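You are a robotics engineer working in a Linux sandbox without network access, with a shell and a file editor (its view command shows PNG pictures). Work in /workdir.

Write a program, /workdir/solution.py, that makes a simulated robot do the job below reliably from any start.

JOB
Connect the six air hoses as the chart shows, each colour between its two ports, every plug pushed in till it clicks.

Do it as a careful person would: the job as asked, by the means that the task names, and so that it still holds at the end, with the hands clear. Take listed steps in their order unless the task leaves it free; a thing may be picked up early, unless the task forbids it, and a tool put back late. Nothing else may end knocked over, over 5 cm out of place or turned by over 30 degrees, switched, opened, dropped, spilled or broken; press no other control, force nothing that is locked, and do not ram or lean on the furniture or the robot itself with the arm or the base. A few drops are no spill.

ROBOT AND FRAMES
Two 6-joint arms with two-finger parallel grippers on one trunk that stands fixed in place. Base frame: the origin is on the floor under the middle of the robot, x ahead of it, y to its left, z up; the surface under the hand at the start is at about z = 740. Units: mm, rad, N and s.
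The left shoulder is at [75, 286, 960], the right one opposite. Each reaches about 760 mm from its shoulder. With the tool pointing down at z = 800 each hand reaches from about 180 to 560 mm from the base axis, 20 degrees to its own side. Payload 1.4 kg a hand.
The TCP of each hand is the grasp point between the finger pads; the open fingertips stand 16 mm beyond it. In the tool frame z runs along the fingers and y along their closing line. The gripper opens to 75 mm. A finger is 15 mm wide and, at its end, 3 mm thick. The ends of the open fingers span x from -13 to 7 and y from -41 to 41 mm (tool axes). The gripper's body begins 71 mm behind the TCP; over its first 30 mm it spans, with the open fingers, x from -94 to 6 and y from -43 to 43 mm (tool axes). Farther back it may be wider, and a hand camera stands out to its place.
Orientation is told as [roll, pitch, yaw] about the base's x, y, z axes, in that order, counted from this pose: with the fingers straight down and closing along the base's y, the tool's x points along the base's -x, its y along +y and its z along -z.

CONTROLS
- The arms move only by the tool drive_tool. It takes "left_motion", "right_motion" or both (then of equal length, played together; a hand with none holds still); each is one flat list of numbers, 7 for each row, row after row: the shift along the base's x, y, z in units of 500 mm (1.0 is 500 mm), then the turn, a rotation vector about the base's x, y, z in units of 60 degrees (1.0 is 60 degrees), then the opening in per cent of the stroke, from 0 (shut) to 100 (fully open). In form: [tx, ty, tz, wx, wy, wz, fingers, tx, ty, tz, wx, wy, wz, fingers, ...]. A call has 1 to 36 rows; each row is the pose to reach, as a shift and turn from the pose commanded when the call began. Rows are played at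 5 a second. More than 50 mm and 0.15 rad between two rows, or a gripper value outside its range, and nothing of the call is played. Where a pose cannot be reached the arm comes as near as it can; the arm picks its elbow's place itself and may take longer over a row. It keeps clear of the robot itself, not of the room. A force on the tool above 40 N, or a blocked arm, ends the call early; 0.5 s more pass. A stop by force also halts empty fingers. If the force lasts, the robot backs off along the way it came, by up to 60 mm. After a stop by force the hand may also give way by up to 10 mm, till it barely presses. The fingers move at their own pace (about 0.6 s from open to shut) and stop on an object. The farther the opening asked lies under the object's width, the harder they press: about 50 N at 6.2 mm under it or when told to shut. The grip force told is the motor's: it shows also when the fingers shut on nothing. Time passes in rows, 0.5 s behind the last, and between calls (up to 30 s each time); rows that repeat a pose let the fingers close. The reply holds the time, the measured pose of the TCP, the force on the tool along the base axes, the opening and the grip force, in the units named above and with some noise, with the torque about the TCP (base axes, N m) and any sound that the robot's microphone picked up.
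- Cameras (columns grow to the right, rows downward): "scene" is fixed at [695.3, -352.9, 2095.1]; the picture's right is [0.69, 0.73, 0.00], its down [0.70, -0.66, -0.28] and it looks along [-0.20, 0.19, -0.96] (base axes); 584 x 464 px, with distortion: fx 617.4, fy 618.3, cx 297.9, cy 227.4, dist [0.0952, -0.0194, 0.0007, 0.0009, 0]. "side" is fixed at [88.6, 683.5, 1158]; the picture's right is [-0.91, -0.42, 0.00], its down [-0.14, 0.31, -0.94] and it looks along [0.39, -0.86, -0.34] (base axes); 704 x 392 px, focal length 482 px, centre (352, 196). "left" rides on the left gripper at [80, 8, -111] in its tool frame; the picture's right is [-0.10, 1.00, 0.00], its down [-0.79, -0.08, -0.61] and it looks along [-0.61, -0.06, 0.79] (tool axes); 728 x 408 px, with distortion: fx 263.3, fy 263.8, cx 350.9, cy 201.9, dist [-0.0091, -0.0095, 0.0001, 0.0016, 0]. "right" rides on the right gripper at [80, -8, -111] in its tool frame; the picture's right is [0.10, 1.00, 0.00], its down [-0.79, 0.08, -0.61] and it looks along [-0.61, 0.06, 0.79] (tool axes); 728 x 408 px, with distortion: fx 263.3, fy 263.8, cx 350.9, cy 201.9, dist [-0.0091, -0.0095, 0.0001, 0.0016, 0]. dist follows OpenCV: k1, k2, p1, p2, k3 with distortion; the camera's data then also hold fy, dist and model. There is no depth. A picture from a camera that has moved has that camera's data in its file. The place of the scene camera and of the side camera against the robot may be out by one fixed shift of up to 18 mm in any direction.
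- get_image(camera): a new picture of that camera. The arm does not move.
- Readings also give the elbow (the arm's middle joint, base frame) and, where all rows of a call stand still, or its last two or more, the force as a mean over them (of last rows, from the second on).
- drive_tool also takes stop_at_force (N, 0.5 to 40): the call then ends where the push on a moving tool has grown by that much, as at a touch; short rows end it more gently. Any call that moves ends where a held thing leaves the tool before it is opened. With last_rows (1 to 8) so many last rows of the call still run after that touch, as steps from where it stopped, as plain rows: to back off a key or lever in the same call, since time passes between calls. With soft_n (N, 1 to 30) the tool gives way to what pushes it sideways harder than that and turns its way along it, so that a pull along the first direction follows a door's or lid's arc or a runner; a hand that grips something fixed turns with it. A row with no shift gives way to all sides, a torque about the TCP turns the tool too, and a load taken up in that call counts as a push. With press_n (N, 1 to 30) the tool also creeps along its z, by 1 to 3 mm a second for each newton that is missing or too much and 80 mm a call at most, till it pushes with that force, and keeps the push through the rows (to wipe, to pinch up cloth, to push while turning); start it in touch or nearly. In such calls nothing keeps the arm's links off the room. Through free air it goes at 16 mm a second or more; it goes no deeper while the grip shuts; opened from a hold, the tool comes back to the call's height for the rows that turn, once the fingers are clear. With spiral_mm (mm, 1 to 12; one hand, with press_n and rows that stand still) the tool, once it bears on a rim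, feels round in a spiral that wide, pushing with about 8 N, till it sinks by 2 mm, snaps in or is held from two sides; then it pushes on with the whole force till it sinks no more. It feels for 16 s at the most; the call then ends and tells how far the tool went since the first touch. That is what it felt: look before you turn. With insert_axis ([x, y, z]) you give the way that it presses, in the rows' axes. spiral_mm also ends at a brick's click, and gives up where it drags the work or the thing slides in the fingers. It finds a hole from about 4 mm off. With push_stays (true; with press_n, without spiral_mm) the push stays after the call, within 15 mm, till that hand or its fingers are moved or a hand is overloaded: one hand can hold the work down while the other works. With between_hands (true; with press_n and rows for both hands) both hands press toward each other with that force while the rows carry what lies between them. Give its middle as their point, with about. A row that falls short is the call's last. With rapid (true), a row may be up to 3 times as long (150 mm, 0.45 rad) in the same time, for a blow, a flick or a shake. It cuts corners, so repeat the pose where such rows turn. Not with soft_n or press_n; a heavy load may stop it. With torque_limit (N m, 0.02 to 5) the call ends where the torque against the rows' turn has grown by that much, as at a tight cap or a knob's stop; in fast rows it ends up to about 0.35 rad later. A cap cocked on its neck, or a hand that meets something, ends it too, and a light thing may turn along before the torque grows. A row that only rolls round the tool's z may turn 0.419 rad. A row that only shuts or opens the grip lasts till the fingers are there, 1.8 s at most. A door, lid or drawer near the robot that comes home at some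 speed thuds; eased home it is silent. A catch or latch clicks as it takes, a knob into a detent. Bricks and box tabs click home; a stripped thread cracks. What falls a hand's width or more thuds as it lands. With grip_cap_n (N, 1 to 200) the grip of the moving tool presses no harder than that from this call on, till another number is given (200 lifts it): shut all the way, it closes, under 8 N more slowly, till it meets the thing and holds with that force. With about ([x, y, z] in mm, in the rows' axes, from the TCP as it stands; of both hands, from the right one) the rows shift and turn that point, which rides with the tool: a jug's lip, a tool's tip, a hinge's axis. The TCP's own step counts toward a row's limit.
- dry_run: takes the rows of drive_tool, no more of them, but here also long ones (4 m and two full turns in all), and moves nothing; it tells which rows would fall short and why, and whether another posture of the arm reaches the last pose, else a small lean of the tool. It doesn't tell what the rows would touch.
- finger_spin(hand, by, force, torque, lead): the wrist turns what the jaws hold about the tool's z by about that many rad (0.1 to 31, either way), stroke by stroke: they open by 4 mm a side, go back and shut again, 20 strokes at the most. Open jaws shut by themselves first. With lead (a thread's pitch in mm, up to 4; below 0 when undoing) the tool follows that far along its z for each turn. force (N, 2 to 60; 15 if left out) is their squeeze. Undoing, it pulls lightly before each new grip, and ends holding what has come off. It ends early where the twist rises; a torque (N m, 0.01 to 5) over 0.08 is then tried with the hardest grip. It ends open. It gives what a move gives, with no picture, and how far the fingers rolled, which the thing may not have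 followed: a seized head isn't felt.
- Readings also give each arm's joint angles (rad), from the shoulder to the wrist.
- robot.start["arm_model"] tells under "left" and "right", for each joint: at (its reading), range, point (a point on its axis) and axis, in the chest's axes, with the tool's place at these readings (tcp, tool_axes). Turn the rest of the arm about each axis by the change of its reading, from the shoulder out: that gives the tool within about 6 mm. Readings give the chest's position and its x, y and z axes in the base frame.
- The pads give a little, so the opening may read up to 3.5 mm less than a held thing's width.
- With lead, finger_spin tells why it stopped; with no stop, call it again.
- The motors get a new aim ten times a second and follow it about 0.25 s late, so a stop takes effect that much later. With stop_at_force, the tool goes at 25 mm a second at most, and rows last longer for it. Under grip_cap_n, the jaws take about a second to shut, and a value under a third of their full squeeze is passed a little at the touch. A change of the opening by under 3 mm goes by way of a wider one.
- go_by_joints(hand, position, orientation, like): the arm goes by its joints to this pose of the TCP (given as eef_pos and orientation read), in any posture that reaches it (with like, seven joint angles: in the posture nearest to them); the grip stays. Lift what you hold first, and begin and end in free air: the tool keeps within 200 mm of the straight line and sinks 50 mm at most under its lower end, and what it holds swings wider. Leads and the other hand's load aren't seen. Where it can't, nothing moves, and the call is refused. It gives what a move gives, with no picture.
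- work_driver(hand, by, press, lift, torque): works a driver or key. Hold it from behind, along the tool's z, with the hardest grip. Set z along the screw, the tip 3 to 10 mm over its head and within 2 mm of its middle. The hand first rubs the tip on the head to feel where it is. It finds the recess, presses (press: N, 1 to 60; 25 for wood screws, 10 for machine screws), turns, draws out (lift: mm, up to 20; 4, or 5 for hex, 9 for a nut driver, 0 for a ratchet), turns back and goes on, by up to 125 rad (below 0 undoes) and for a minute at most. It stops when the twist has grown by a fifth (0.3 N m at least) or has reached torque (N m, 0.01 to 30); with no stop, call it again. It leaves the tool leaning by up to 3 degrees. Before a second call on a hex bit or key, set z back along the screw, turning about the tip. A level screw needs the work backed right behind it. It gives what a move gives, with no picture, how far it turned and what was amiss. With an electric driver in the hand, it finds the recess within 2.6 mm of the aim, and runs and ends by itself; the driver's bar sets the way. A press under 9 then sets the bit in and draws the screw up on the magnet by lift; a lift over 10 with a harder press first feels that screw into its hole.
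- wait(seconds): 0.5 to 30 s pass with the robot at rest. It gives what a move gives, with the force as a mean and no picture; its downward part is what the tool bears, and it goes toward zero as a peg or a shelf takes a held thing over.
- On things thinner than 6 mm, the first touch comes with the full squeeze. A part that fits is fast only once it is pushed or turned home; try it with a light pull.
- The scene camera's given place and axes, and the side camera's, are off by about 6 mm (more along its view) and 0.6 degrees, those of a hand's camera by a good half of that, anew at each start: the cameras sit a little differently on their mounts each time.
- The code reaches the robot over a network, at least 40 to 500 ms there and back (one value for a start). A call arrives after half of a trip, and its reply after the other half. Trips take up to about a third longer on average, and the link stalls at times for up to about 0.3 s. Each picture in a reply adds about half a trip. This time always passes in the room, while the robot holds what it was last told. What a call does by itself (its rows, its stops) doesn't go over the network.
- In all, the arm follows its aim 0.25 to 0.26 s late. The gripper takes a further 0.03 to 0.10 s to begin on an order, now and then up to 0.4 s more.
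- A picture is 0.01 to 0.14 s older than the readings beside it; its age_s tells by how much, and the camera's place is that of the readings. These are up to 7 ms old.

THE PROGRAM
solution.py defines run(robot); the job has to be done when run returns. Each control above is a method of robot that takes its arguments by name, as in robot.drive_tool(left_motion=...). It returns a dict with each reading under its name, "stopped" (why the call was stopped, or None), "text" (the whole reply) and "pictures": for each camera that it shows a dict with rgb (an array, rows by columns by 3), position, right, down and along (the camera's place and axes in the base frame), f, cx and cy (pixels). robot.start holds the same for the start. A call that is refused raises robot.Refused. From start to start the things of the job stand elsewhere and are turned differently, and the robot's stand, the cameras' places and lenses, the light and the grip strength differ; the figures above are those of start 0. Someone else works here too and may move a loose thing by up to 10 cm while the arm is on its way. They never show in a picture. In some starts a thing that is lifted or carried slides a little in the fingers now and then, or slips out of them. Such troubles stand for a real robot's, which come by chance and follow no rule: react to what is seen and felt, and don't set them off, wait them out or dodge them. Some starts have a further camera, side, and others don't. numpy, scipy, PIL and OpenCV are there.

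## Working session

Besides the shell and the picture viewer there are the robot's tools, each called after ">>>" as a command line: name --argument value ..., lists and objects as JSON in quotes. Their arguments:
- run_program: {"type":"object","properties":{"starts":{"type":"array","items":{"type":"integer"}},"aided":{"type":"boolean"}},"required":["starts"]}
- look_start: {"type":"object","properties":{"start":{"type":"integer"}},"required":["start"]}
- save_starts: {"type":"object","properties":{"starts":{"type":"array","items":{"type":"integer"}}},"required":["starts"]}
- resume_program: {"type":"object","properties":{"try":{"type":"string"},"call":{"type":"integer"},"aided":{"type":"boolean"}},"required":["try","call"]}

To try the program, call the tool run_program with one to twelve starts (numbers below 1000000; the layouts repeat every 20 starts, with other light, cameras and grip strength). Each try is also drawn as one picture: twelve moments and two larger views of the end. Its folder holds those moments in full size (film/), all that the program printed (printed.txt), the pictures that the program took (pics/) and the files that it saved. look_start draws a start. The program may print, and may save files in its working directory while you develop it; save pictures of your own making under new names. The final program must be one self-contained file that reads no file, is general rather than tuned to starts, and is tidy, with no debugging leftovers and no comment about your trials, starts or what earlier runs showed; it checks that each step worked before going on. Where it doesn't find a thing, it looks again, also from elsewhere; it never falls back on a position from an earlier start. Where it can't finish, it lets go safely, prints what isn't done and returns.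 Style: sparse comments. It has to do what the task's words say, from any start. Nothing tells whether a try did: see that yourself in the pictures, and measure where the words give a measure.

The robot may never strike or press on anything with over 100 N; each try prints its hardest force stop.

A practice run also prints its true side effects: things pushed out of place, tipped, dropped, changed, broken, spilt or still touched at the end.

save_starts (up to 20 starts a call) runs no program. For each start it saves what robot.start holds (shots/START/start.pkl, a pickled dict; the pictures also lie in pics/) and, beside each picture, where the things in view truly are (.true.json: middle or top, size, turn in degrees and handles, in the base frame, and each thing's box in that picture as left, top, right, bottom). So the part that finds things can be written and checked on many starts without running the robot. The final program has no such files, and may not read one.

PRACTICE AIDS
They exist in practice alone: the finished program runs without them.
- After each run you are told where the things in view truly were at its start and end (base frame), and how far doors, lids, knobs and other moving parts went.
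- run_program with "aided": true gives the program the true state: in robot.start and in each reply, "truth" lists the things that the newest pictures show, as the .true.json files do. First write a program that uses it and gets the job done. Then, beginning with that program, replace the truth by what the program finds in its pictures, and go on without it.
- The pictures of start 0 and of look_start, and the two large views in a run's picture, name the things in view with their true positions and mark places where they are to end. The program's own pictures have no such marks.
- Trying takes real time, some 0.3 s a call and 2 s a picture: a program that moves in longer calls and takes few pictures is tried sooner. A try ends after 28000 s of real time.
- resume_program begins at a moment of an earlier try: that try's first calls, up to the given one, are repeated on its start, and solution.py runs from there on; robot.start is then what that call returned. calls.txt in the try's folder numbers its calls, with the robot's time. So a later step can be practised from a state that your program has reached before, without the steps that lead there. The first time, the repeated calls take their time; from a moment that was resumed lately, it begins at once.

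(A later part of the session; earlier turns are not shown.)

```bash
cd /workdir && cat sv.py zv.py fl.py mkres.py ends.py; grep -E "^R|^ (plan|mate|loose|spot|exit|nose at|entered|pushed|places)" runs/014_start60/debug.txt | sed -n '/^R P /,$p' | cut -c1-220 | head -70
```

```text
from dev import *
run=sys.argv[1]; V=load(run)
sel=sys.argv[2]
if sel=='s': idx=[i for i,v in enumerate(V) if v.log['tag']=='survey' and V[i-1].log['tag']!='survey']+[len(V)-3,len(V)-2]
else: idx=[int(a) for a in sel.split(',')]
idx=idx[int(sys.argv[3]):int(sys.argv[4])] if len(sys.argv)>4 else idx
ims=[]
for i in idx:
    v=V[i]; im=up(v); im=np.clip(im*165/np.percentile(im,85),0,255).astype(np.uint8)[70:, 104:624].copy()
    cv2.putText(im,'%d t=%.0f %s'%(i,v.log['reply']['clock'],v.log['tag']),(4,14),0,.5,(0,255,0),1); ims.append(im)
save('a',tile(ims,3))
from dev import *
# zv.py RUN i,j,k x y [half] : top-down rectified crops round (x,y) at z=20
run=sys.argv[1]; V=load(run); x,y=float(sys.argv[3]),float(sys.argv[4]); H=int(sys.argv[5]) if len(sys.argv)>5 else 170
ims=[]; k=260/H*1.0
for i in [int(a) for a in sys.argv[2].split(',')]:
    v=V[i]; im=v.sample(v.grid([x+H*.75,y+H,15],-EY/k,-EX/k,int(2*H*k),int(1.5*H*k)))
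    im=np.clip(im*170/np.percentile(im,85),0,255).astype(np.uint8).copy()
    cv2.putText(im,'%d t=%.0f'%(i,v.log['reply']['clock']),(4,14),0,.5,(0,255,0),1); ims.append(im)
save('a',tile(ims,3))
import sys,re
# print the log of one attempt: run, end time of the attempt
run=sys.argv[1]; L=open(f'runs/{run}/debug.txt').read().split('\n')
for t in sys.argv[2].split(','):
    e=[i for i,l in enumerate(L) if l.startswith('R ') and 't=%s '%t in l+' '][0]
    s=max([i for i in range(e) if L[i].startswith('R ')]+[0])
    full=len(sys.argv)>3
    for l in L[s+1:e+1]:
        if full or not l.startswith('  '): print(l[:230])
        elif 'stopped' in l or 'heard' in l or 'left the' in l: print('   ',l[2:30],l[l.index(' w '):][:200])
    print('   looks',[int(m[1]) for l in L[s+1:e] for m in [re.match(r'  look (\d+)',l)] if m])
import sys,pickle,glob
# usage: mkres.py filledports  -> solution.py that goes on from a resumed moment
s=pickle.load(open('shots/0/start.pkl','rb'))
src=''.join(open(f).read() for f in sorted(glob.glob('src/*.py')))+open('dbg.py').read()
src+='''

_MODEL = %r
_FILLED = %r
_run2 = run
class Resumed:
    def __init__(s, r):
        s._r = r; s.start = dict(r.start); s.start['arm_model'] = _MODEL
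        s.start['pictures'] = {k: r.get_image(camera=k)['pictures'][k] for k in ('left', 'right')}
    def __getattr__(s, n): return getattr(s._r, n)
_init = Rack.__init__
def init(self):
    _init(self); self.filled = set(_FILLED)
Rack.__init__ = init
Job.locate_hoses = lambda self, views: None
def run(robot):
    _run2(Resumed(robot))
''' % (s['arm_model'], sys.argv[1].split(','))
open('solution.py','w').write(src)
from dev import *
ims=[]
for run in sys.argv[1:]:
    V=load(run)
    for i in (-7,-2) :
        v=V[i]; im=up(v); im=np.clip(im*165/np.percentile(im,85),0,255).astype(np.uint8)[80:330, 164:564].copy()
        cv2.putText(im,run,(4,244),0,.5,(0,255,0),1); ims.append(im)
save('a',tile(ims,4))
R P l cost 0.0 connect  in t=553 
 loose [array([-170.94, -273.58,    7.  ,   -1.67,    0.  ,    0.86]), array([ -95.65, -278.87,    8.71,   -1.56,   -0.08,    0.81])]
 plan FEED True right part [-170.94 -273.58    7.     -1.67    0.  ] score 0.86 cost 0.0 met 0.0 hit 0.0 in 0.0 -10 28.0 0 24 0 False entry [0. 0. 0.]
 plan V True right part [ -95.65 -278.87    8.71   -1.56   -0.08] score 0.81 cost 0.3 met 0.0 hit 0.0 in 0.0 -13 28.0 0 24 0 False entry [0. 0. 0.]
 exit [-0.12 18.    0.  ]
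 spot [-158.    -21.41    7.      0.      0.  ]
R V r cost 0.3 connect  FAILED t=599 
 loose [array([-208.11,   20.72,    8.81,    1.03,   -0.02,    0.83]), array([-190.82,   14.93,    8.98,    1.36,   -0.02,    0.81])]
 plan A True right part [-190.82   14.93    8.98    1.36   -0.02] score 0.81 cost 4.4 met 1.5 hit 0.0 in 0.5 -13 34 14 18 0 False entry [ 5.86 -1.28  0.  ]
 exit [  2.03 -18.86   0.  ]
 nose at [-1.3   0.47  0.4 ]
 entered [ 7.45 -1.12  0.31]
 pushed [16.3  -3.    0.43] 23 True
R A r cost 4.4 connect  in t=644 
 loose [array([-139.09,  197.87,    7.  ,    1.06,    0.  ,    0.71])]
 mate 0.10673118096321343 [-139.09  197.87    7.      1.06    0.  ] 0.7068806184274493
 plan OUT True left part [-139.09  197.87    7.      1.06    0.  ] score 0.71 cost 12.4 met 12.0 hit 0.0 in 0.0 -10 28.0 0 18 0 False entry [0. 0. 0.]
 plan OUT False left part [-139.09  197.87    7.      1.06    0.  ] score 0.71 cost 8.3 met 1.8 hit 0.0 in 0.0 -10 28.0 0 21 0 True entry [0. 0. 0.]
 exit [  3.48 -12.24   0.  ]
 spot [-110.    228.65    7.      0.95    0.  ]
R OUT l cost 8.3 move   t=687 
 loose [array([-104.61,  225.22,    7.  ,    0.93,    0.  ,    0.84])]
 mate 0.12301162137692938 [-104.61  225.22    7.      0.93    0.  ] 0.8411777688589153
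 plan OUT True left part [-104.61  225.22    7.      0.93    0.  ] score 0.84 cost 0.0 met 0.0 hit 0.0 in 0.0 -10 28.0 0 24 0 False entry [0. 0. 0.]
 exit [-10.7  -14.48   0.  ]
 nose at [-3.59 -0.07 -0.31]
 entered [9.26 1.27 0.76]
 pushed [17.28  2.13  1.09] 23 True
R OUT l cost 0.0 connect  in t=730 
 loose [array([-204.06, -260.47,    7.  ,   -1.71,    0.  ,    0.89]), array([-230.82,  -97.86,   14.1 ,    3.35,    0.25,    0.82])]
 plan V True right part [-204.06 -260.47    7.     -1.71    0.  ] score 0.89 cost 0.3 met 0.0 hit 0.0 in 0.0 -13 28.0 0 24 0 False entry [0. 0. 0.]
 exit [ 2.49 17.83  0.  ]
 nose at [-4.69  1.24 -1.41]
 entered [ 9.13 -0.81  0.56]
 pushed [16.67 -1.92  0.44] 23 True
R V r cost 0.3 connect  in t=778 
 loose [array([-165.78,  -43.97,   11.39,    2.76,    0.26,    0.71]), array([-39.35, -89.77,  37.17,  -3.08,   0.26,   0.49])]
 mate 0.8189666593955877 [ -86.31 -101.46   28.09    6.77    0.1 ] 0.24393841434348634
 plan FEED True right part [ -86.31 -101.46   28.09    6.77    0.1 ] score 0.24 cost 26.2 met 10.6 hit 0.0 in 1.3 -10 28.0 14 21 -3 False entry [  8.39 -15.93   0.  ]
 plan FEED False right part [-149.31  -54.05   12.6    -0.51    0.  ] score 0.00 cost 19.1 met 3.9 hit 0.0 in 1.7 -7 12 0 21 0 False entry [8.16 2.34 0.  ]
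 exit [-20.74  49.22   0.  ]
R FEED r cost 19.1 move MISSED  t=807 
 loose [array([-118.29, -115.06,   26.08,    2.67,    0.07,    0.48]), array([ -95.38, -107.7 ,   40.15,    0.57,    0.05,    0.46])]
 mate 0.5712444088460239 [ -95.38 -107.7    40.15    0.57    0.05] 0.4590142643556703
 plan FEED True right part [ -95.38 -107.7    40.15    0.57    0.05] score 0.46 cost 21.6 met 19.1 hit 0.0 in 0.6 -10 28.0 -14 21 3 False entry [ 3.24 -5.05  0.  ]
 plan FEED False right part [ -95.38 -107.7    40.15    0.57    0.05] score 0.46 cost 9.9 met 2.1 hit 0.0 in 0.6 -2 12 0 21 0 False entry [ 3.24 -5.05  0.  ]
 exit [  1.43 -13.34   0.  ]
R FEED r cost 9.9 move MISSED  t=834 
 loose [array([-171.66,  -50.83,    9.23,    3.03,    0.07,    0.72]), array([-133.86, -113.2 ,   31.34,   -0.5 ,    0.07,    0.47]), array([-46.79, -93.53,  42.71,  -3.15,   0.02,   0.46])]
 mate 0.4347067895464125 [-171.66  -50.83    9.23    3.03    0.07] 0.7179000225474774
 plan FEED False right part [-169.36  -93.73   21.6    -0.63    0.  ] score 0.00 cost 11.1 met 0.4 hit 0.0 in 0.0 -7 12 0 21 0 False entry [0. 0. 0.]
 exit [-36.41  26.45   0.  ]
 spot [ -98.   -304.      7.     -1.01    0.  ]
R FEED r cost 11.1 move   t=881 
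 loose [array([-164.42,  -75.96,   17.21,    2.95,    0.47,    0.83]), array([-154.41,  -80.89,   14.32,    2.55,    0.27,    0.56]), array([ -90.26, -125.47,   42.02,   -2.93,    0.34,    0.5 ])]
 mate 0.6264258270139583 [ -90.26 -125.47   42.02   -2.93    0.34] 0.4975231839997917
 plan FEED False right part [ -90.26 -125.47   42.02   -2.93    0.34] score 0.50 cost 23.1 met 11.8 hit 0.0 in 1.7 -2 28.0 0 21 0 True entry [ 15.5  -15.09   0.  ]
 exit [15.51 27.86  0.  ]
R FEED r cost 23.1 move MISSED  t=913 
 loose [array([-174.6 ,  -78.82,   18.9 ,    2.8 ,    0.51,    0.8 ]), array([-113.48, -123.36,   48.8 ,    0.14,   -0.1 ,    0.61]), array([ -94.91, -116.39,   43.57,   -2.56,    0.19,    0.55])]
 mate 0.6730235711843192 [-113.48 -123.36   48.8     0.14   -0.1 ] 0.6132423815712437
 plan FEED True right part [-113.48 -123.36   48.8     0.14   -0.1 ] score 0.61 cost 6.5 met 4.6 hit 0.0 in 0.8 -13 28.0 0 21 3 False entry [-5.94 -0.85  0.  ]
 exit [-16.97  12.73   0.  ]
R FEED r cost 6.5 connect MISSED FAILED t=941 
 loose [array([-174.79,  -81.12,   15.12,    3.05,    0.41,    0.81]), array([-110.41, -124.04,   38.46,    0.19,    0.11,    0.57]), array([-100.18, -121.91,   43.39,   -2.86,    0.03,    0.54]), array([ -89.45, -111.37
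 mate 0.6125368318406798 [-100.18 -121.91   43.39   -2.86    0.03] 0.5410259908749008
 plan FEED False right part [-100.18 -121.91   43.39   -2.86    0.03] score 0.54 cost 25.5 met 14.8 hit 0.0 in 1.7 -10 12 0 21 0 True entry [  6.56 -23.09   0.  ]
 exit [ 24.69 -21.05   0.  ]
R FEED r cost 25.5 move MISSED  t=970 
 loose [array([-173.55,  -80.78,   17.54,    2.72,    0.47,    0.79]), array([ -91.52, -101.26,    7.  ,    0.19,    0.  ,    0.45]), array([ -97.77, -118.53,   44.02,    0.82,    0.08,    0.45])]
```

View /workdir/runs/014_start60/film.png

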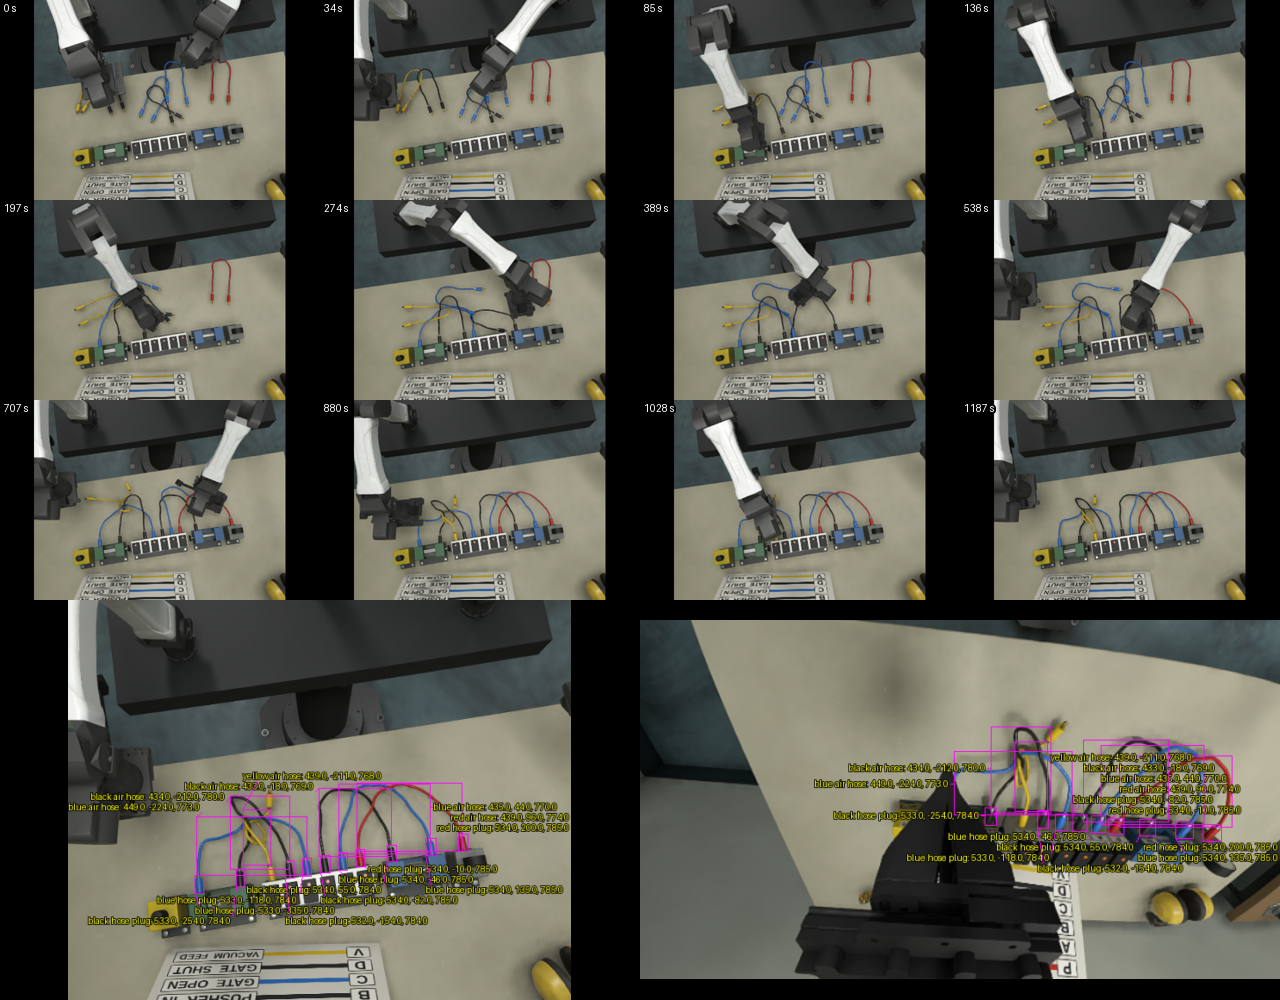

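```bash
cd /workdir && python fl.py 014_start60 599 full | cut -c1-200; python fl.py 014_start78 258 full | cut -c1-200 | tail -32;  python fl.py 014_start75 189 full | cut -c1-200 | tail -32
```

```text
  drive call 370 t=555.7 left at [-215.65  452.79  266.14] [ 2.15  2.8  -0.24] lag [ 4.3 -2.6 -2.5] [-0.8  -0.69  0.  ] F [-0.6 -0.8 -0.8] w 0.0 38.6 {'step': 48}  
  drive call 371 t=557.1 right at [-134.23 -207.36  156.9 ] [-1.05  0.93  0.19] lag [4.28 2.39 3.23] [ 1.05 -0.93 -0.18] F [-2.9  0.5 -0.2] w 0.0 38.5 {'opening': 0, 'step': 48}  
  look 118 call 372 right marks 28 tcp [-133.98 -208.2   156.78] [-0.95  1.16  0.01] slack [ 0.13 -0.08  0.15] [ 0.01 -0.02 -0.01] cpu 0.1
  drive call 373 t=559.1 right at [-232.67 -231.36  171.7 ] [-0.86  1.06 -0.29] lag [4.72 1.36 3.47] [ 0.83 -1.07  0.32] F [ 3.4  0.6 -0.1] w 0.0 38.7 {'opening': 0, 'step': 48}  
  look 119 call 374 right marks 22 tcp [-232.83 -230.59  171.16] [-0.92  1.07 -0.18] slack [ 0.08  0.85 -0.27] [ 0.01 -0.05  0.07] cpu 0.1
  drive call 375 t=561.2 right at [-230.96 -378.95  173.01] [-1.    0.54 -0.33] lag [3.05 4.04 1.91] [ 1.   -0.55  0.39] F [-1.9  1.7  0.2] w 0.0 38.9 {'opening': 0, 'step': 48}  
  look 120 call 376 right marks 24 tcp [-230.6  -380.46  173.67] [-1.18  0.46 -0.51] slack [0.43 0.24 0.08] [-0.08 -0.13 -0.07] cpu 0.1
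  drive call 377 t=563.0 right at [-132.6  -353.32  157.98] [-0.94  0.66  0.22] lag [2.63 3.37 2.05] [ 0.96 -0.67 -0.19] F [-4.1  1.8 -1.1] w 0.0 38.5 {'opening': 0, 'step': 48}  
  look 121 call 378 right marks 23 tcp [-132.64 -353.49  158.8 ] [-0.96  0.77  0.42] slack [0.47 0.23 0.91] [-0.04 -0.02  0.04] cpu 0.1
 loose [array([-170.94, -273.58,    7.  ,   -1.67,    0.  ,    0.86]), array([ -95.65, -278.87,    8.71,   -1.56,   -0.08,    0.81])]
 plan FEED True right part [-170.94 -273.58    7.     -1.67    0.  ] score 0.86 cost 0.0 met 0.0 hit 0.0 in 0.0 -10 28.0 0 24 0 False entry [0. 0. 0.]
 plan V True right part [ -95.65 -278.87    8.71   -1.56   -0.08] score 0.81 cost 0.3 met 0.0 hit 0.0 in 0.0 -13 28.0 0 24 0 False entry [0. 0. 0.]
 exit [-0.12 18.    0.  ]
  drive call 379 t=569.6 right at [ -98.68 -267.6    76.04] [ -0.53 -22.11 -89.46] lag [2.83 2.81 1.02] [-1.01 -0.49 -0.07] F [-0.1  0.7  1.7] w 0.0 38.8 {'opening': 0}  
  look 122 call 380 right marks 6 tcp [ -98.91 -266.3    75.96] [ -0.59 -21.9  -89.52] slack [-0.23 -0.25  1.61] [ 0.02  0.05 -0.  ] cpu 0.1
 refit [ -95.92 -281.65    8.45   -1.53   -0.15] 0.80
  drive call 381 t=571.9 right at [ -96.28 -267.33   36.02] [ -0.24 -19.8  -88.44] lag [2.35 1.83 1.8 ] [-0.48 -0.76  0.46] F [-3.5  0.8  1. ] w 0.0 38.7 {'step': 12}  
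  drive call 382 t=573.3 right at [ -95.98 -268.31   35.61] [ -0.12 -19.62 -88.56] lag [2.05 2.83 2.2 ] [-0.66 -0.66  0.54] F [0.2 0.7 1.5] w 24.1 0.0 {'opening': 24, 'hold': 1}  
  look 123 call 383 right marks 6 tcp [ -95.47 -265.46   34.66] [  0.08 -19.36 -88.67] slack [-0.53  0.38  1.35] [ 0.09 -0.07  0.03] cpu 0.1
 refit [ -96.5  -281.41    8.02   -1.53   -0.16] 0.72
 beside [ 0.82  0.83 14.71]
  drive call 384 t=575.2 right at [ -98.54 -268.14   21.35] [ -0.25 -19.09 -87.5 ] lag [3.54 2.8  1.59] [-0.56 -0.93  0.41] F [-1.8  0.2  1.3] w 24.1 0.0 {'step': 6.0}  
 short [-1.52  0.09  0.82] [-1.8  0.2  1.3]
  drive call 385 t=576.6 right at [ -98.35 -267.37   21.45] [ -0.25 -19.1  -87.39] lag [3.34 2.   1.49] [-0.56 -0.93  0.29] F [-0.6  0.9  0.7] w 12.6 50.3 {'opening': 0, 'hold': 1}  
  look 124 call 386 right marks None tcp [ -97.72 -265.52   20.36] [ -0.22 -18.99 -87.49] slack [-0.45  0.32  1.13] [ 0.08 -0.06  0.03] cpu 0.2
 width 12.6
 nose [-32.15   0.    28.69]
  drive call 387 t=581.7 right at [ -62.09 -102.79   52.82] [ -4.37 -26.7    1.15] lag [ 5.31 12.93  2.7 ] [ 3.84 -1.3   1.01] F [-4.1 -3.9  2. ] w 12.6 49.9 {'step': 25}  
  look 125 call 388 right marks 20 tcp [ -61.87 -107.39   50.83] [ -4.87 -26.59   1.11] slack [ 0.4  -3.09  0.07] [-0.34  0.08 -0.17] cpu 0.1
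 spot [-158.    -21.41    7.      0.      0.  ]
  drive call 389 t=593.4 right at [-168.91  -32.8    31.55] [ -4.53 -29.41   1.56] lag [-4.05 11.55 -0.57] [3.93 1.44 0.73] F [ 2.3 -3.8  3.3] w 12.2 50.4 {'step': 25, 'stop_at_force': 14}  
  drive call 390 t=594.7 right at [-168.33  -27.16   22.59] [ -1.61 -29.18   0.23] lag [-8.72 17.24 -4.42] [5.37 2.61 1.22] F [-1.8 -5.3 17.6] w 12.2 49.8 {'step': 6.0}  
  drive call 391 t=596.1 right at [-167.92  -15.52   23.44] [  2.14 -29.01  -0.96] lag [-9.12  5.44 -5.52] [2.09 2.46 0.57] F [-3.3 -2.2 16.9] w 42.5 0.7 {'opening': 42, 'hold': 1}  
  drive call 392 t=598.0 right at [-211.23  -16.68  137.95] [  1.17 -28.09  -0.58] lag [3.36 1.12 2.22] [ 0.83 -0.94  0.08] F [ 0.6 -0.5 -2.1] w 42.5 0.0 {'step': 30}  
  drive call 393 t=599.4 right at [-210.84  -16.58  138.52] [  1.22 -28.09  -0.75] lag [2.96 1.02 1.62] [ 0.78 -0.94  0.22] F [ 1.8  1.1 -0.4] w 0.0 33.7 {'opening': 0, 'hold': 1}  
R V r cost 0.3 connect  FAILED t=599 
   looks [118, 119, 120, 121, 122, 123, 124, 125]
  drive call 156 t=233.1 left at [-229.21 -140.62  174.34] [-0.39 -0.17 -0.18] lag [  1.04 -19.1    1.14] [ 0.04  0.76 -0.05] F [-2.8  4.2 -0.7] w 0.0 41.5 {'opening': 0, 'step': 48}  ['left hand out 
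  drive call 157 t=234.1 left at [-228.92 -142.73  174.21] [-0.51 -0.24 -0.13] lag [  0.74 -17.     1.24] [ 0.15  0.83 -0.11] F [ 1.3 -2.2  1. ] w 0.0 41.6 {'opening': 0, 'step': 48}  ['left hand out 
  look 54 call 158 left marks 26 tcp [-228.54 -142.32  174.54] [-0.57 -0.16 -0.03] slack [0.16 0.55 0.48] [ 0.01 -0.12  0.11] cpu 0.1
  drive call 159 t=235.7 left at [-224.8  -140.93  172.55] [-0.96 -0.03  0.22] lag [ 94.6    5.39 -12.23] [ 0.23  0.61 -0.54] F [ 0.3 -2.   1.5] w 0.0 41.4 {'opening': 0, 'step': 48}  ['left hand out 
  drive call 160 t=236.7 left at [-218.71 -139.83  171.35] [-1.11 -0.27  0.33] lag [ 88.52   4.3  -11.03] [ 0.39  0.84 -0.66] F [-3.2  4.5 -1. ] w 0.0 41.4 {'opening': 0, 'step': 48}  ['left hand out 
  drive call 161 t=237.7 left at [-215.1  -138.92  170.54] [-1.1  -0.27  0.22] lag [ 84.92   3.44 -10.23] [ 0.4   0.83 -0.54] F [ 0.  -1.2  0.6] w 0.0 41.4 {'opening': 0, 'step': 48}  ['left hand out 
  look 55 call 162 left marks 28 tcp [-215.91 -140.25  170.64] [-1.16 -0.06  0.05] slack [-0.14 -0.41  0.96] [ 0.02 -0.01 -0.05] cpu 0.1
 loose [array([ -76.4 , -107.63,    7.  ,   -0.19,    0.  ,    0.8 ]), array([-63.9 , -38.79,   7.  ,  -0.17,   0.  ,   0.76])]
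 plan OPEN True right part [ -76.4  -107.63    7.     -0.19    0.  ] score 0.80 cost 0.0 met 0.0 hit 0.0 in 0.0 -10 28.0 0 24 0 False entry [0. 0. 0.]
 plan C True left part [-63.9  -38.79   7.    -0.17   0.  ] score 0.76 cost 0.0 met 0.0 hit 0.0 in 0.0 -10 28.0 0 24 0 False entry [0. 0. 0.]
 exit [-17.75   2.99   0.  ]
  drive call 163 t=241.8 left at [-80.97 -35.1   74.6 ] [ -0.19 -27.78  -9.42] lag [ 5.27 -1.63 -0.24] [ 0.14 -0.25 -0.05] F [ 0.1 -0.8  0.5] w 0.0 41.7 {'opening': 0}  
  look 56 call 164 left marks 25 tcp [-80.47 -35.35  72.55] [ -0.11 -27.8   -9.58] slack [-0.05 -0.66  0.11] [ 0.03 -0.05 -0.13] cpu 0.1
 refit [-64.07 -38.44   7.    -0.16   0.  ] 0.78
  drive call 165 t=244.0 left at [-75.05 -34.78  33.88] [  0.15 -27.77  -9.46] lag [ 4.29 -3.28 -1.01] [-0.05 -0.47 -0.11] F [-2.5  1.8  1.2] w 0.0 41.5 {'step': 12}  
  drive call 166 t=245.4 left at [-75.13 -34.51  33.8 ] [  0.21 -27.76  -9.75] lag [ 4.39 -3.58 -0.91] [-0.1  -0.47  0.15] F [ 0.7 -0.6  0.6] w 24.1 0.1 {'opening': 24, 'hold': 1}  
  look 57 call 167 left marks 22 tcp [-74.62 -34.35  32.22] [  0.28 -27.84  -9.8 ] slack [-0.09 -0.64 -0.98] [ 0.09 -0.17 -0.14] cpu 0.1
 refit [-64.13 -38.49   7.    -0.18   0.  ] 0.71
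 beside [ 0.85  1.87 15.59]
  drive call 168 t=247.4 left at [-74.85 -36.12  18.62] [ -0.04 -28.2   -9.91] lag [ 3.24 -3.75 -2.2 ] [-0.05 -0.28 -0.23] F [0.3 0.1 1.4] w 24.1 0.1 {'step': 6.0}  
 short [1.06 0.23 1.32] [0.3 0.1 1.4]
  drive call 169 t=248.4 left at [-74.94 -36.01  17.04] [ -0.04 -28.21  -9.91] lag [ 3.34 -3.85 -1.92] [-0.05 -0.28 -0.23] F [-0.2 -0.5  0.3] w 24.1 0.0   
  drive call 170 t=249.8 left at [-75.26 -36.54  16.85] [  0.14 -28.3  -10.21] lag [ 3.64 -3.35 -1.72] [-0.19 -0.15 -0.02] F [-0.6  1.   2.4] w 12.2 54.2 {'opening': 0, 'hold': 1}  
  look 58 call 171 left marks 19 tcp [-73.54 -34.89  16.3 ] [  0.16 -28.33 -10.1 ] slack [ 0.92  0.34 -1.  ] [ 0.08 -0.34  0.01] cpu 0.1
 width 12.2
 nose [-27.2    0.    25.61]
  drive call 172 t=253.1 left at [-60.41 -15.24  52.39] [  0.06 -27.57  -0.2 ] lag [0. 0. 0.] [0. 0. 0.] F [ 3.4 -1.6 -0.4] w 0.0 41.5 {'step': 25} stopped in row 9 (left hand): the held thing left th
  drive call 173 t=254.5 left at [-59.14 -16.22  54.12] [ -0.04 -27.62  -0.2 ] lag [-1.3  1.  -1.8] [0.1  0.06 0.05] F [-1.2  1.  -0.3] w 23.1 0.1 {'opening': 23, 'hold': 1}  
  drive call 174 t=256.1 left at [-99.28 -17.38 138.54] [ -0.11 -27.25  -0.47] lag [0.19 1.19 1.44] [ 0.06 -0.38  0.3 ] F [ 0.9 -0.3 -1.4] w 23.1 0.0 {'step': 30}  
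  drive call 175 t=257.5 left at [-99.32 -17.61 139.16] [ -0.1  -27.54  -0.19] lag [0.19 1.39 0.84] [ 0.04 -0.09  0.01] F [ 2.6 -2.2  0.2] w 0.0 41.4 {'opening': 0, 'hold': 1}  
R C l cost 0.0 connect  FAILED t=258 
   looks [52, 53, 54, 55, 56, 57, 58]
  drive call 117 t=165.9 right at [-130.15 -341.92  161.03] [ 0.17 -0.11 -0.2 ] lag [ 0.1  -1.1  -1.09] [-0.18  0.11  0.19] F [-2.8  0.3 -1.1] w 0.0 44.3 {'opening': 0, 'step': 48}  
  look 41 call 118 right marks 29 tcp [-129.5  -341.96  160.96] [ 0.21 -0.26 -0.27] slack [0.25 0.54 0.22] [0.09 0.05 0.04] cpu 0.1
  drive call 119 t=167.6 right at [-226.72 -315.74  174.34] [ 0.22 -0.37  0.17] lag [-1.24 -2.32  0.6 ] [-0.24  0.35 -0.17] F [ 1.5 -0.1  0.7] w 0.0 44.2 {'opening': 0, 'step': 48}  
  look 42 call 120 right marks 27 tcp [-226.98 -316.45  174.25] [ 0.25 -0.44  0.06] slack [ 0.12 -0.04  0.16] [ 0.09 -0.   -0.13] cpu 0.1
  drive call 121 t=169.5 right at [-229.46 -172.69  173.89] [0.34 0.13 0.07] lag [ 1.48 -0.35  1.01] [-0.36 -0.12 -0.11] F [-2.9 -1.8 -0.8] w 0.0 44.4 {'opening': 0, 'step': 48}  
  look 43 call 122 right marks 24 tcp [-230.24 -171.65  173.93] [0.34 0.06 0.29] slack [-0.38  0.44  0.33] [0.06 0.05 0.07] cpu 0.2
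  drive call 123 t=171.3 right at [-127.7  -198.39  160.35] [ 0.32  0.11 -0.22] lag [-2.34  0.46 -0.42] [-0.31 -0.09  0.22] F [-0.8 -0.8 -0.3] w 0.0 44.5 {'opening': 0, 'step': 48}  
  look 44 call 124 right marks 32 tcp [-127.24 -198.85  160.04] [ 0.14  0.01 -0.37] slack [0.1  0.11 0.07] [-0.04  0.07 -0.01] cpu 0.2
 loose [array([ -21.43, -259.87,    7.  ,   -0.9 ,    0.  ,    0.75])]
 mate 0.1989305402066534 [ -21.43 -259.87    7.     -0.9     0.  ] 0.7465002033584801
 plan V True right part [ -21.43 -259.87    7.     -0.9     0.  ] score 0.75 cost 4.7 met 0.0 hit 0.3 in -0.0 -10 34 14 21 3 False entry [0. 0. 0.]
 exit [-45.33  13.96   0.  ]
  drive call 125 t=175.8 right at [ -31.57 -246.42   77.21] [ 16.75 -32.52 -60.92] lag [ 1.33 -1.92 -1.83] [-0.3  -0.12 -0.23] F [-1.  -0.4  0.5] w 0.0 44.4 {'opening': 0}  
  look 45 call 126 right marks 7 tcp [ -30.7  -246.94   77.42] [ 16.82 -32.48 -61.  ] slack [ 0.16 -0.24  0.56] [ 0.02  0.04 -0.01] cpu 0.1
 refit [ -20.65 -260.14    7.     -0.96    0.  ] 0.81
  drive call 127 t=177.8 right at [ -29.49 -248.72   33.24] [ 16.44 -32.99 -63.57] lag [ 1.71 -1.29 -0.21] [-0.17 -0.44 -0.58] F [-0.8 -1.2  0.8] w 0.0 45.1 {'step': 12}  
  drive call 128 t=179.2 right at [ -28.05 -248.81   34.13] [ 16.86 -32.89 -64.17] lag [ 0.21 -1.19 -1.21] [-0.41 -0.17 -0.22] F [0.2 0.  0.9] w 21.0 0.0 {'opening': 21, 'hold': 1}  
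  look 46 call 129 right marks 5 tcp [ -27.38 -249.31   33.5 ] [ 16.92 -33.   -64.23] slack [ 0.06 -0.67  0.08] [-0.02 -0.03  0.01] cpu 0.1
 refit [ -20.91 -259.95    7.     -0.99    0.  ] 0.66
 beside [ 0.62 -1.71 15.23]
  drive call 130 t=180.8 right at [ -29.96 -248.8    18.42] [ 16.61 -33.18 -65.78] lag [ 1.39 -0.08 -0.74] [-0.14 -0.23 -0.48] F [-2.5  1.1  5.4] w 21.1 0.6 {'step': 6.0}  
 short [-1.26 -1.13 -0.22] [-2.5  1.1  5.4]
  drive call 131 t=182.2 right at [ -30.23 -249.09   17.8 ] [ 15.97 -33.18 -65.58] lag [ 1.69  0.22 -0.04] [ 0.07 -0.73 -0.33] F [-2.4 -0.3  4.5] w 12.5 58.6 {'opening': 0, 'hold': 1}  
  look 47 call 132 right marks None tcp [ -29.54 -249.17   17.46] [ 15.94 -33.14 -65.61] slack [ 0.05 -0.56  0.07] [-0.02 -0.03  0.01] cpu 0.2
 width 12.5
 nose [-27.43   0.    31.1 ]
  drive call 133 t=185.4 right at [ -76.74 -166.04   83.94] [  8.15 -35.52 -33.83] lag [0. 0. 0.] [0. 0. 0.] F [ 2.1  1.8 -1. ] w 0.0 43.6 {'step': 25} stopped in row 11 (right hand): the held thing l
  drive call 134 t=186.7 right at [ -76.45 -166.15   84.26] [  8.16 -35.43 -34.18] lag [-0.3  0.1 -0.3] [-0.07 -0.09  0.34] F [-0.3 -1.  -0.2] w 23.0 0.0 {'opening': 23, 'hold': 1}  
  drive call 135 t=188.0 right at [-114.91 -163.83  140.86] [  8.5  -35.42 -34.45] lag [-1.52 -2.32 -0.92] [-0.24  0.14  0.07] F [1.7 0.6 0.2] w 23.0 0.0 {'step': 30}  
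  drive call 136 t=189.3 right at [-114.94 -164.56  141.53] [  8.68 -35.32 -34.87] lag [-1.52 -1.62 -1.62] [-0.42  0.13  0.38] F [ 1.4  0.2 -0.3] w 0.0 43.9 {'opening': 0, 'hold': 1}  
R V r cost 4.7 connect  FAILED t=189 
   looks [41, 42, 43, 44, 45, 46, 47]
```

```bash
cd /workdir && grep -E "^R|^ (plan|mate|spot|exit)" runs/014_start62/debug.txt | sed -n '/^R A /,$p' | cut -c1-200 | head -60; python fl.py 014_start62 610,649,690,808 | grep looks
```

```text
R A l cost 0.1 connect  in t=570 
 mate 0.1772073656233942 [-24.54 290.45   7.     0.69   0.  ] 0.6677236808086623
 plan OUT True left part [-24.54 290.45   7.     0.69   0.  ] score 0.67 cost 49.0 met 10.8 hit 5.0 in 1.4 -13 34 0 21 -3 False entry [  6.81 -17.71   0.  ]
 plan OUT False left part [-55.23 263.38   7.     0.76   0.  ] score 0.00 cost 8.3 met 0.2 hit 0.0 in 0.0 -7 28.0 0 21 0 False entry [0. 0. 0.]
 exit [-32.67 -30.95   0.  ]
 spot [-74.   231.     7.     0.73   0.  ]
R OUT l cost 8.3 move   t=610 
 mate 0.28855564434039904 [ -7.43 258.35   7.     0.53   0.  ] 0.5661830308509075
 plan OUT True left part [ -7.43 258.35   7.     0.53   0.  ] score 0.57 cost 19.2 met 1.5 hit 2.2 in 0.0 -13 34 -14 24 0 False entry [0. 0. 0.]
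 plan OUT False left part [-52.15 234.     7.     0.53   0.  ] score 0.00 cost 11.5 met 0.0 hit 0.0 in 0.0 -7 28.0 0 21 0 False entry [0. 0. 0.]
 exit [-38.92 -22.59   0.  ]
 spot [-74.   231.     7.     0.73   0.  ]
R OUT l cost 11.5 move   t=649 
 mate 0.3235103384774368 [ -5.09 259.37   7.     0.54   0.  ] 0.5262395365137496
 plan OUT True left part [ -5.09 259.37   7.     0.54   0.  ] score 0.53 cost 23.3 met 2.4 hit 2.6 in 0.0 -13 34 -14 21 3 False entry [0. 0. 0.]
 plan OUT False left part [-40.52 238.83   7.     0.47   0.  ] score 0.00 cost 14.9 met 0.8 hit 0.0 in 0.0 -7 28.0 0 21 0 False entry [0. 0. 0.]
 exit [-40.07 -20.48   0.  ]
 spot [-74.   231.     7.     0.73   0.  ]
R OUT l cost 14.9 move   t=690 
 mate 0.1938788247146979 [-24.15 274.16   7.     0.68   0.  ] 0.6302412571039699
 plan OUT True left part [-24.15 274.16   7.     0.68   0.  ] score 0.63 cost 26.0 met 8.4 hit 2.1 in 0.6 -13 34 -14 24 0 False entry [ 3.77 -4.66  0.  ]
 plan OUT False left part [-71.1  235.28   7.     0.65   0.  ] score 0.00 cost 17.9 met 0.0 hit 0.0 in 0.0 -7 12 0 21 0 False entry [0. 0. 0.]
 exit [-35.95 -27.07   0.  ]
 spot [-74.   231.     7.     0.73   0.  ]
R OUT l cost 17.9 move   t=729 
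 mate 0.2195501770231911 [-20.89 285.78   7.     0.84   0.  ] 0.5656561763417353
 plan OUT True left part [-20.89 285.78   7.     0.84   0.  ] score 0.57 cost 54.6 met 12.6 hit 5.4 in 1.3 -13 34 -14 21 -3 False entry [  0.9  -16.95   0.  ]
 plan OUT False left part [-105.73  218.48   12.4     0.25    0.  ] score 0.00 cost 22.2 met 0.2 hit 0.0 in 0.0 -7 12 0 21 0 False entry [0. 0. 0.]
 exit [-25.46 -21.83   0.  ]
 spot [-74.   243.     7.     0.78   0.  ]
R OUT l cost 22.2 move   t=770 
 mate 0.47487976172690183 [  6.84 263.16   8.33   0.4   -0.14] 0.3897499432591617
 plan OUT True left part [  6.84 263.16   8.33   0.4   -0.14] score 0.39 cost 164.0 met 6.1 hit 19.7 in 13.5 -13 34 -14 18 0 False entry [-14.23 -12.55   0.  ]
 plan OUT False left part [-86.06 225.29  14.8    0.16   0.  ] score 0.00 cost 25.2 met 0.0 hit 0.0 in 0.0 -7 12 0 21 0 False entry [0. 0. 0.]
 exit [-41.02  -9.51   0.  ]
 spot [-74.   231.     7.     0.73   0.  ]
R OUT l cost 25.2 move   t=808 
 mate 0.10227916215209434 [-68.7  208.28  10.25   0.72  -0.32] 0.6789581728951777
 plan OUT True left part [-68.7  208.28  10.25   0.72  -0.32] score 0.68 cost 0.0 met 0.0 hit 0.0 in 0.0 -10 28.0 0 24 0 False entry [0. 0. 0.]
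 exit [-13.5 -11.9   0. ]
R OUT l cost 0.0 connect  in t=854 
   looks [115, 116, 117, 118, 119, 120, 121]
   looks [122, 123, 124, 125, 126, 127, 128]
   looks [129, 130, 131, 132, 133, 134, 135]
   looks [150, 151, 152, 153, 154, 155, 156]
```

```bash
cd /workdir && python zv.py 014_start62 116,123,130,137,151,158 -110 190 170; python fl.py 014_start62 649 full | tail -9 | cut -c1-200
```

```text
 width 5.0
 spot [-74.   231.     7.     0.73   0.  ]
  drive call 390 t=642.1 left at [-120.31  193.8    34.26] [  0.49 -28.26  41.71] lag [ 0.91 -1.92 -3.46] [-0.5 -0.1  0.1] F [-2.2  1.9  1.1] w 5.0 28.4 {'step': 25, 'stop_at_force': 14}  
  drive call 391 t=643.7 left at [-118.88  191.09   18.52] [  0.15 -28.26  42.05] lag [ 0.31 -0.99 -3.12] [-0.76 -0.01  0.02] F [0.1 1.7 1.9] w 5.0 28.1 {'step': 6.0}  
  drive call 392 t=645.3 left at [-115.86  189.16   18.69] [ -1.   -28.53  42.54] lag [-2.79  1.01 -3.32] [-0.2   0.86  0.07] F [ 1.  -0.5  0.1] w 42.0 0.1 {'opening': 42, 'hold': 1}  
  drive call 393 t=647.2 left at [-155.81  188.6   138.74] [ -0.56 -28.78  42.21] lag [-0.07  0.52  1.23] [-0.45 -0.07  0.11] F [ 0.8 -0.6 -0.9] w 42.0 0.0 {'step': 30}  
  drive call 394 t=648.9 left at [-155.7   187.93  140.54] [ -0.84 -28.66  42.43] lag [-0.17  1.22 -0.57] [-0.19  0.01  0.03] F [-1.1  1.3 -0.4] w 0.0 39.2 {'opening': 0, 'hold': 1}  
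R OUT l cost 11.5 move   t=649 
   looks [122, 123, 124, 125, 126, 127, 128]
```

View /workdir/v/a.png

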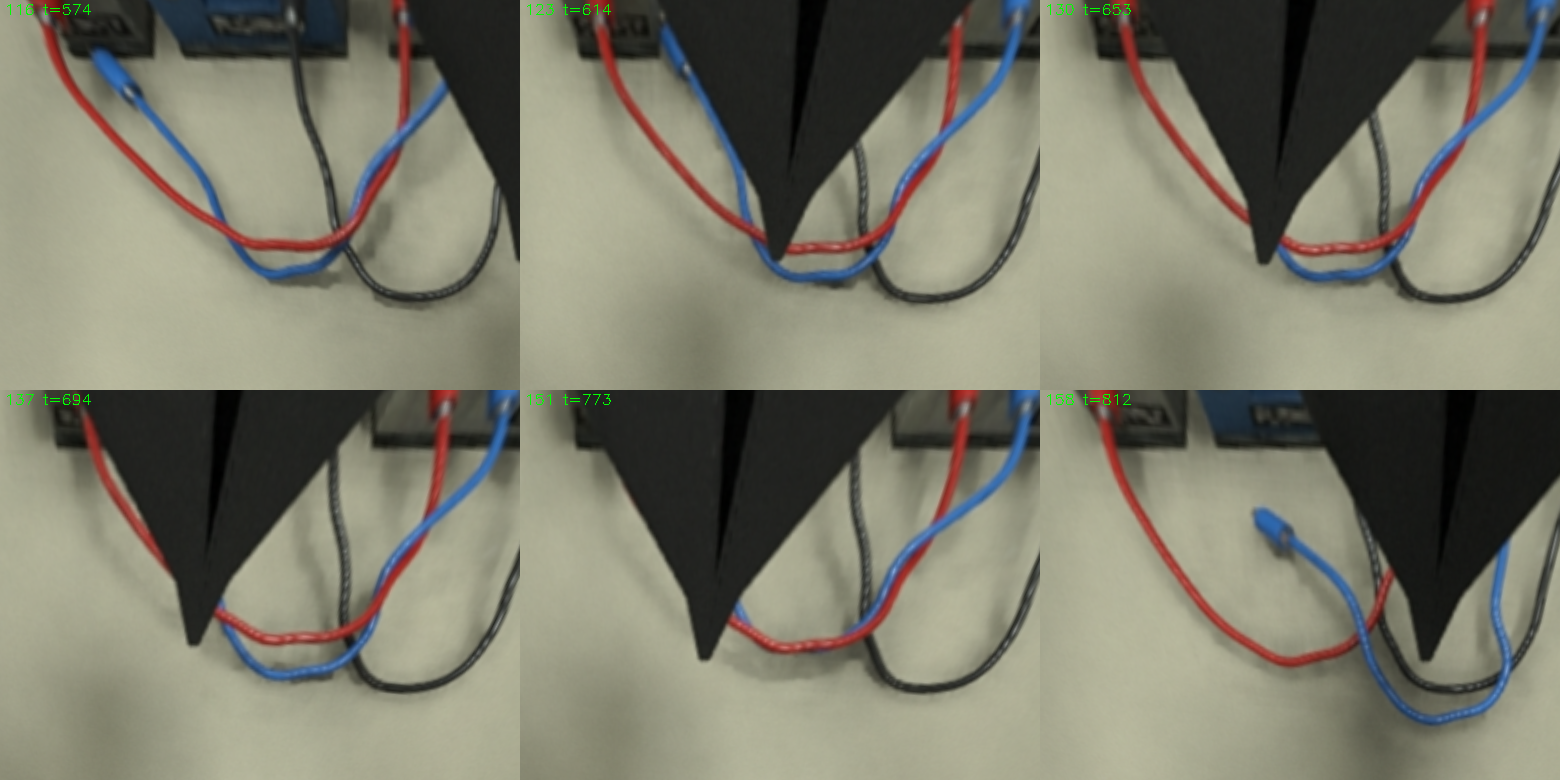

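```bash
cd /workdir && python fl.py 014_start60 881 full | tail -16 | cut -c1-250; python fl.py 014_start60 599,778,807,834,881,913 | grep looks; python zv.py 014_start60 119,147,154,160,166,173 -130 -170 170
```

```text
  look 179 call 562 right marks 11 tcp [-172.84  -92.08   45.81] [  0.11 -11.91 -36.07] slack [-0.97 -0.07 -1.22] [ 0.11 -0.07 -0.04] cpu 0.1
 beside [ 0.05 -1.48 14.06]
  drive call 563 t=854.9 right at [-173.53  -90.78   33.1 ] [ -0.05 -11.85 -36.12] lag [3.98 2.98 0.72] [-0.11 -1.35 -0.33] F [-0.1  0.   0.5] w 20.9 0.0 {'step': 6.0}  
 short [-0.64  0.39  1.29] [-0.1  0.   0.5]
  drive call 564 t=855.8 right at [-173.52  -90.89   31.82] [ -0.16 -11.85 -36.01] lag [3.98 3.08 0.73] [-0.02 -1.42 -0.42] F [-0.7 -1.5  1.3] w 20.9 0.1   
  drive call 565 t=857.7 right at [-172.43  -89.91   30.77] [  0.23 -12.15 -36.23] lag [2.88 2.08 1.73] [-0.16 -0.95 -0.28] F [-0.7  0.1  0.5] w 5.0 22.7 {'opening': 2, 'hold': 1}  
  look 180 call 566 right marks 11 tcp [-171.96  -90.03   30.21] [  0.4  -12.26 -36.29] slack [-0.6  -0.67 -2.06] [ 0.05 -0.26 -0.09] cpu 0.1
 width 5.0
 spot [ -98.   -304.      7.     -1.01    0.  ]
  drive call 567 t=873.1 right at [ -78.21 -221.3    83.91] [  0.48 -23.91  81.68] lag [0. 0. 0.] [0. 0. 0.] F [ 1.9  3.  -1.4] w 5.0 22.5 {'step': 25, 'stop_at_force': 14} stopped in row 23 (right hand): the force on the tool cha
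  drive call 568 t=876.3 right at [ -78.87 -222.4    33.29] [ -0.28 -23.86  81.93] lag [-1.13  1.12 -3.45] [0.15 0.68 0.05] F [1.6 4.9 4.3] w 5.0 22.2 {'stop_at_force': 10}  
  drive call 569 t=877.7 right at [ -76.   -222.68   32.37] [ -0.68 -23.63  82.11] lag [-4.03  1.42 -2.65] [0.43 1.02 0.04] F [-0.7  3.3  2.8] w 42.1 0.1 {'opening': 42, 'hold': 1}  
  drive call 570 t=879.5 right at [-114.56 -234.61  139.61] [ -1.41 -20.18  82.7 ] lag [-1.44 12.11  0.31] [ 3.53  0.21 -0.21] F [ 3.3 -1.8  0.4] w 42.1 0.1 {'step': 30}  
  drive call 571 t=881.1 right at [-115.64 -234.82  139.34] [ -1.3  -19.96  82.82] lag [-0.34 12.31  0.61] [ 3.74  0.08 -0.37] F [ 2.5 -0.5 -0.1] w 0.0 35.1 {'opening': 0, 'hold': 1}  
R FEED r cost 11.1 move   t=881 
   looks [174, 175, 176, 177, 178, 179, 180]
   looks [118, 119, 120, 121, 122, 123, 124, 125]
   looks [151, 152, 153, 154, 155, 156, 157, 158, 159]
   looks [160, 161, 162, 163, 164, 165, 166]
   looks [167, 168, 169, 170, 171, 172, 173]
   looks [174, 175, 176, 177, 178, 179, 180]
   looks [181, 182, 183, 184, 185, 186, 187]/workdir/zv.py:7: RuntimeWarning: invalid value encountered in divide
  im=np.clip(im*170/np.percentile(im,85),0,255).astype(np.uint8).copy()
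/workdir/zv.py:7: RuntimeWarning: invalid value encountered in cast
  im=np.clip(im*170/np.percentile(im,85),0,255).astype(np.uint8).copy()
```

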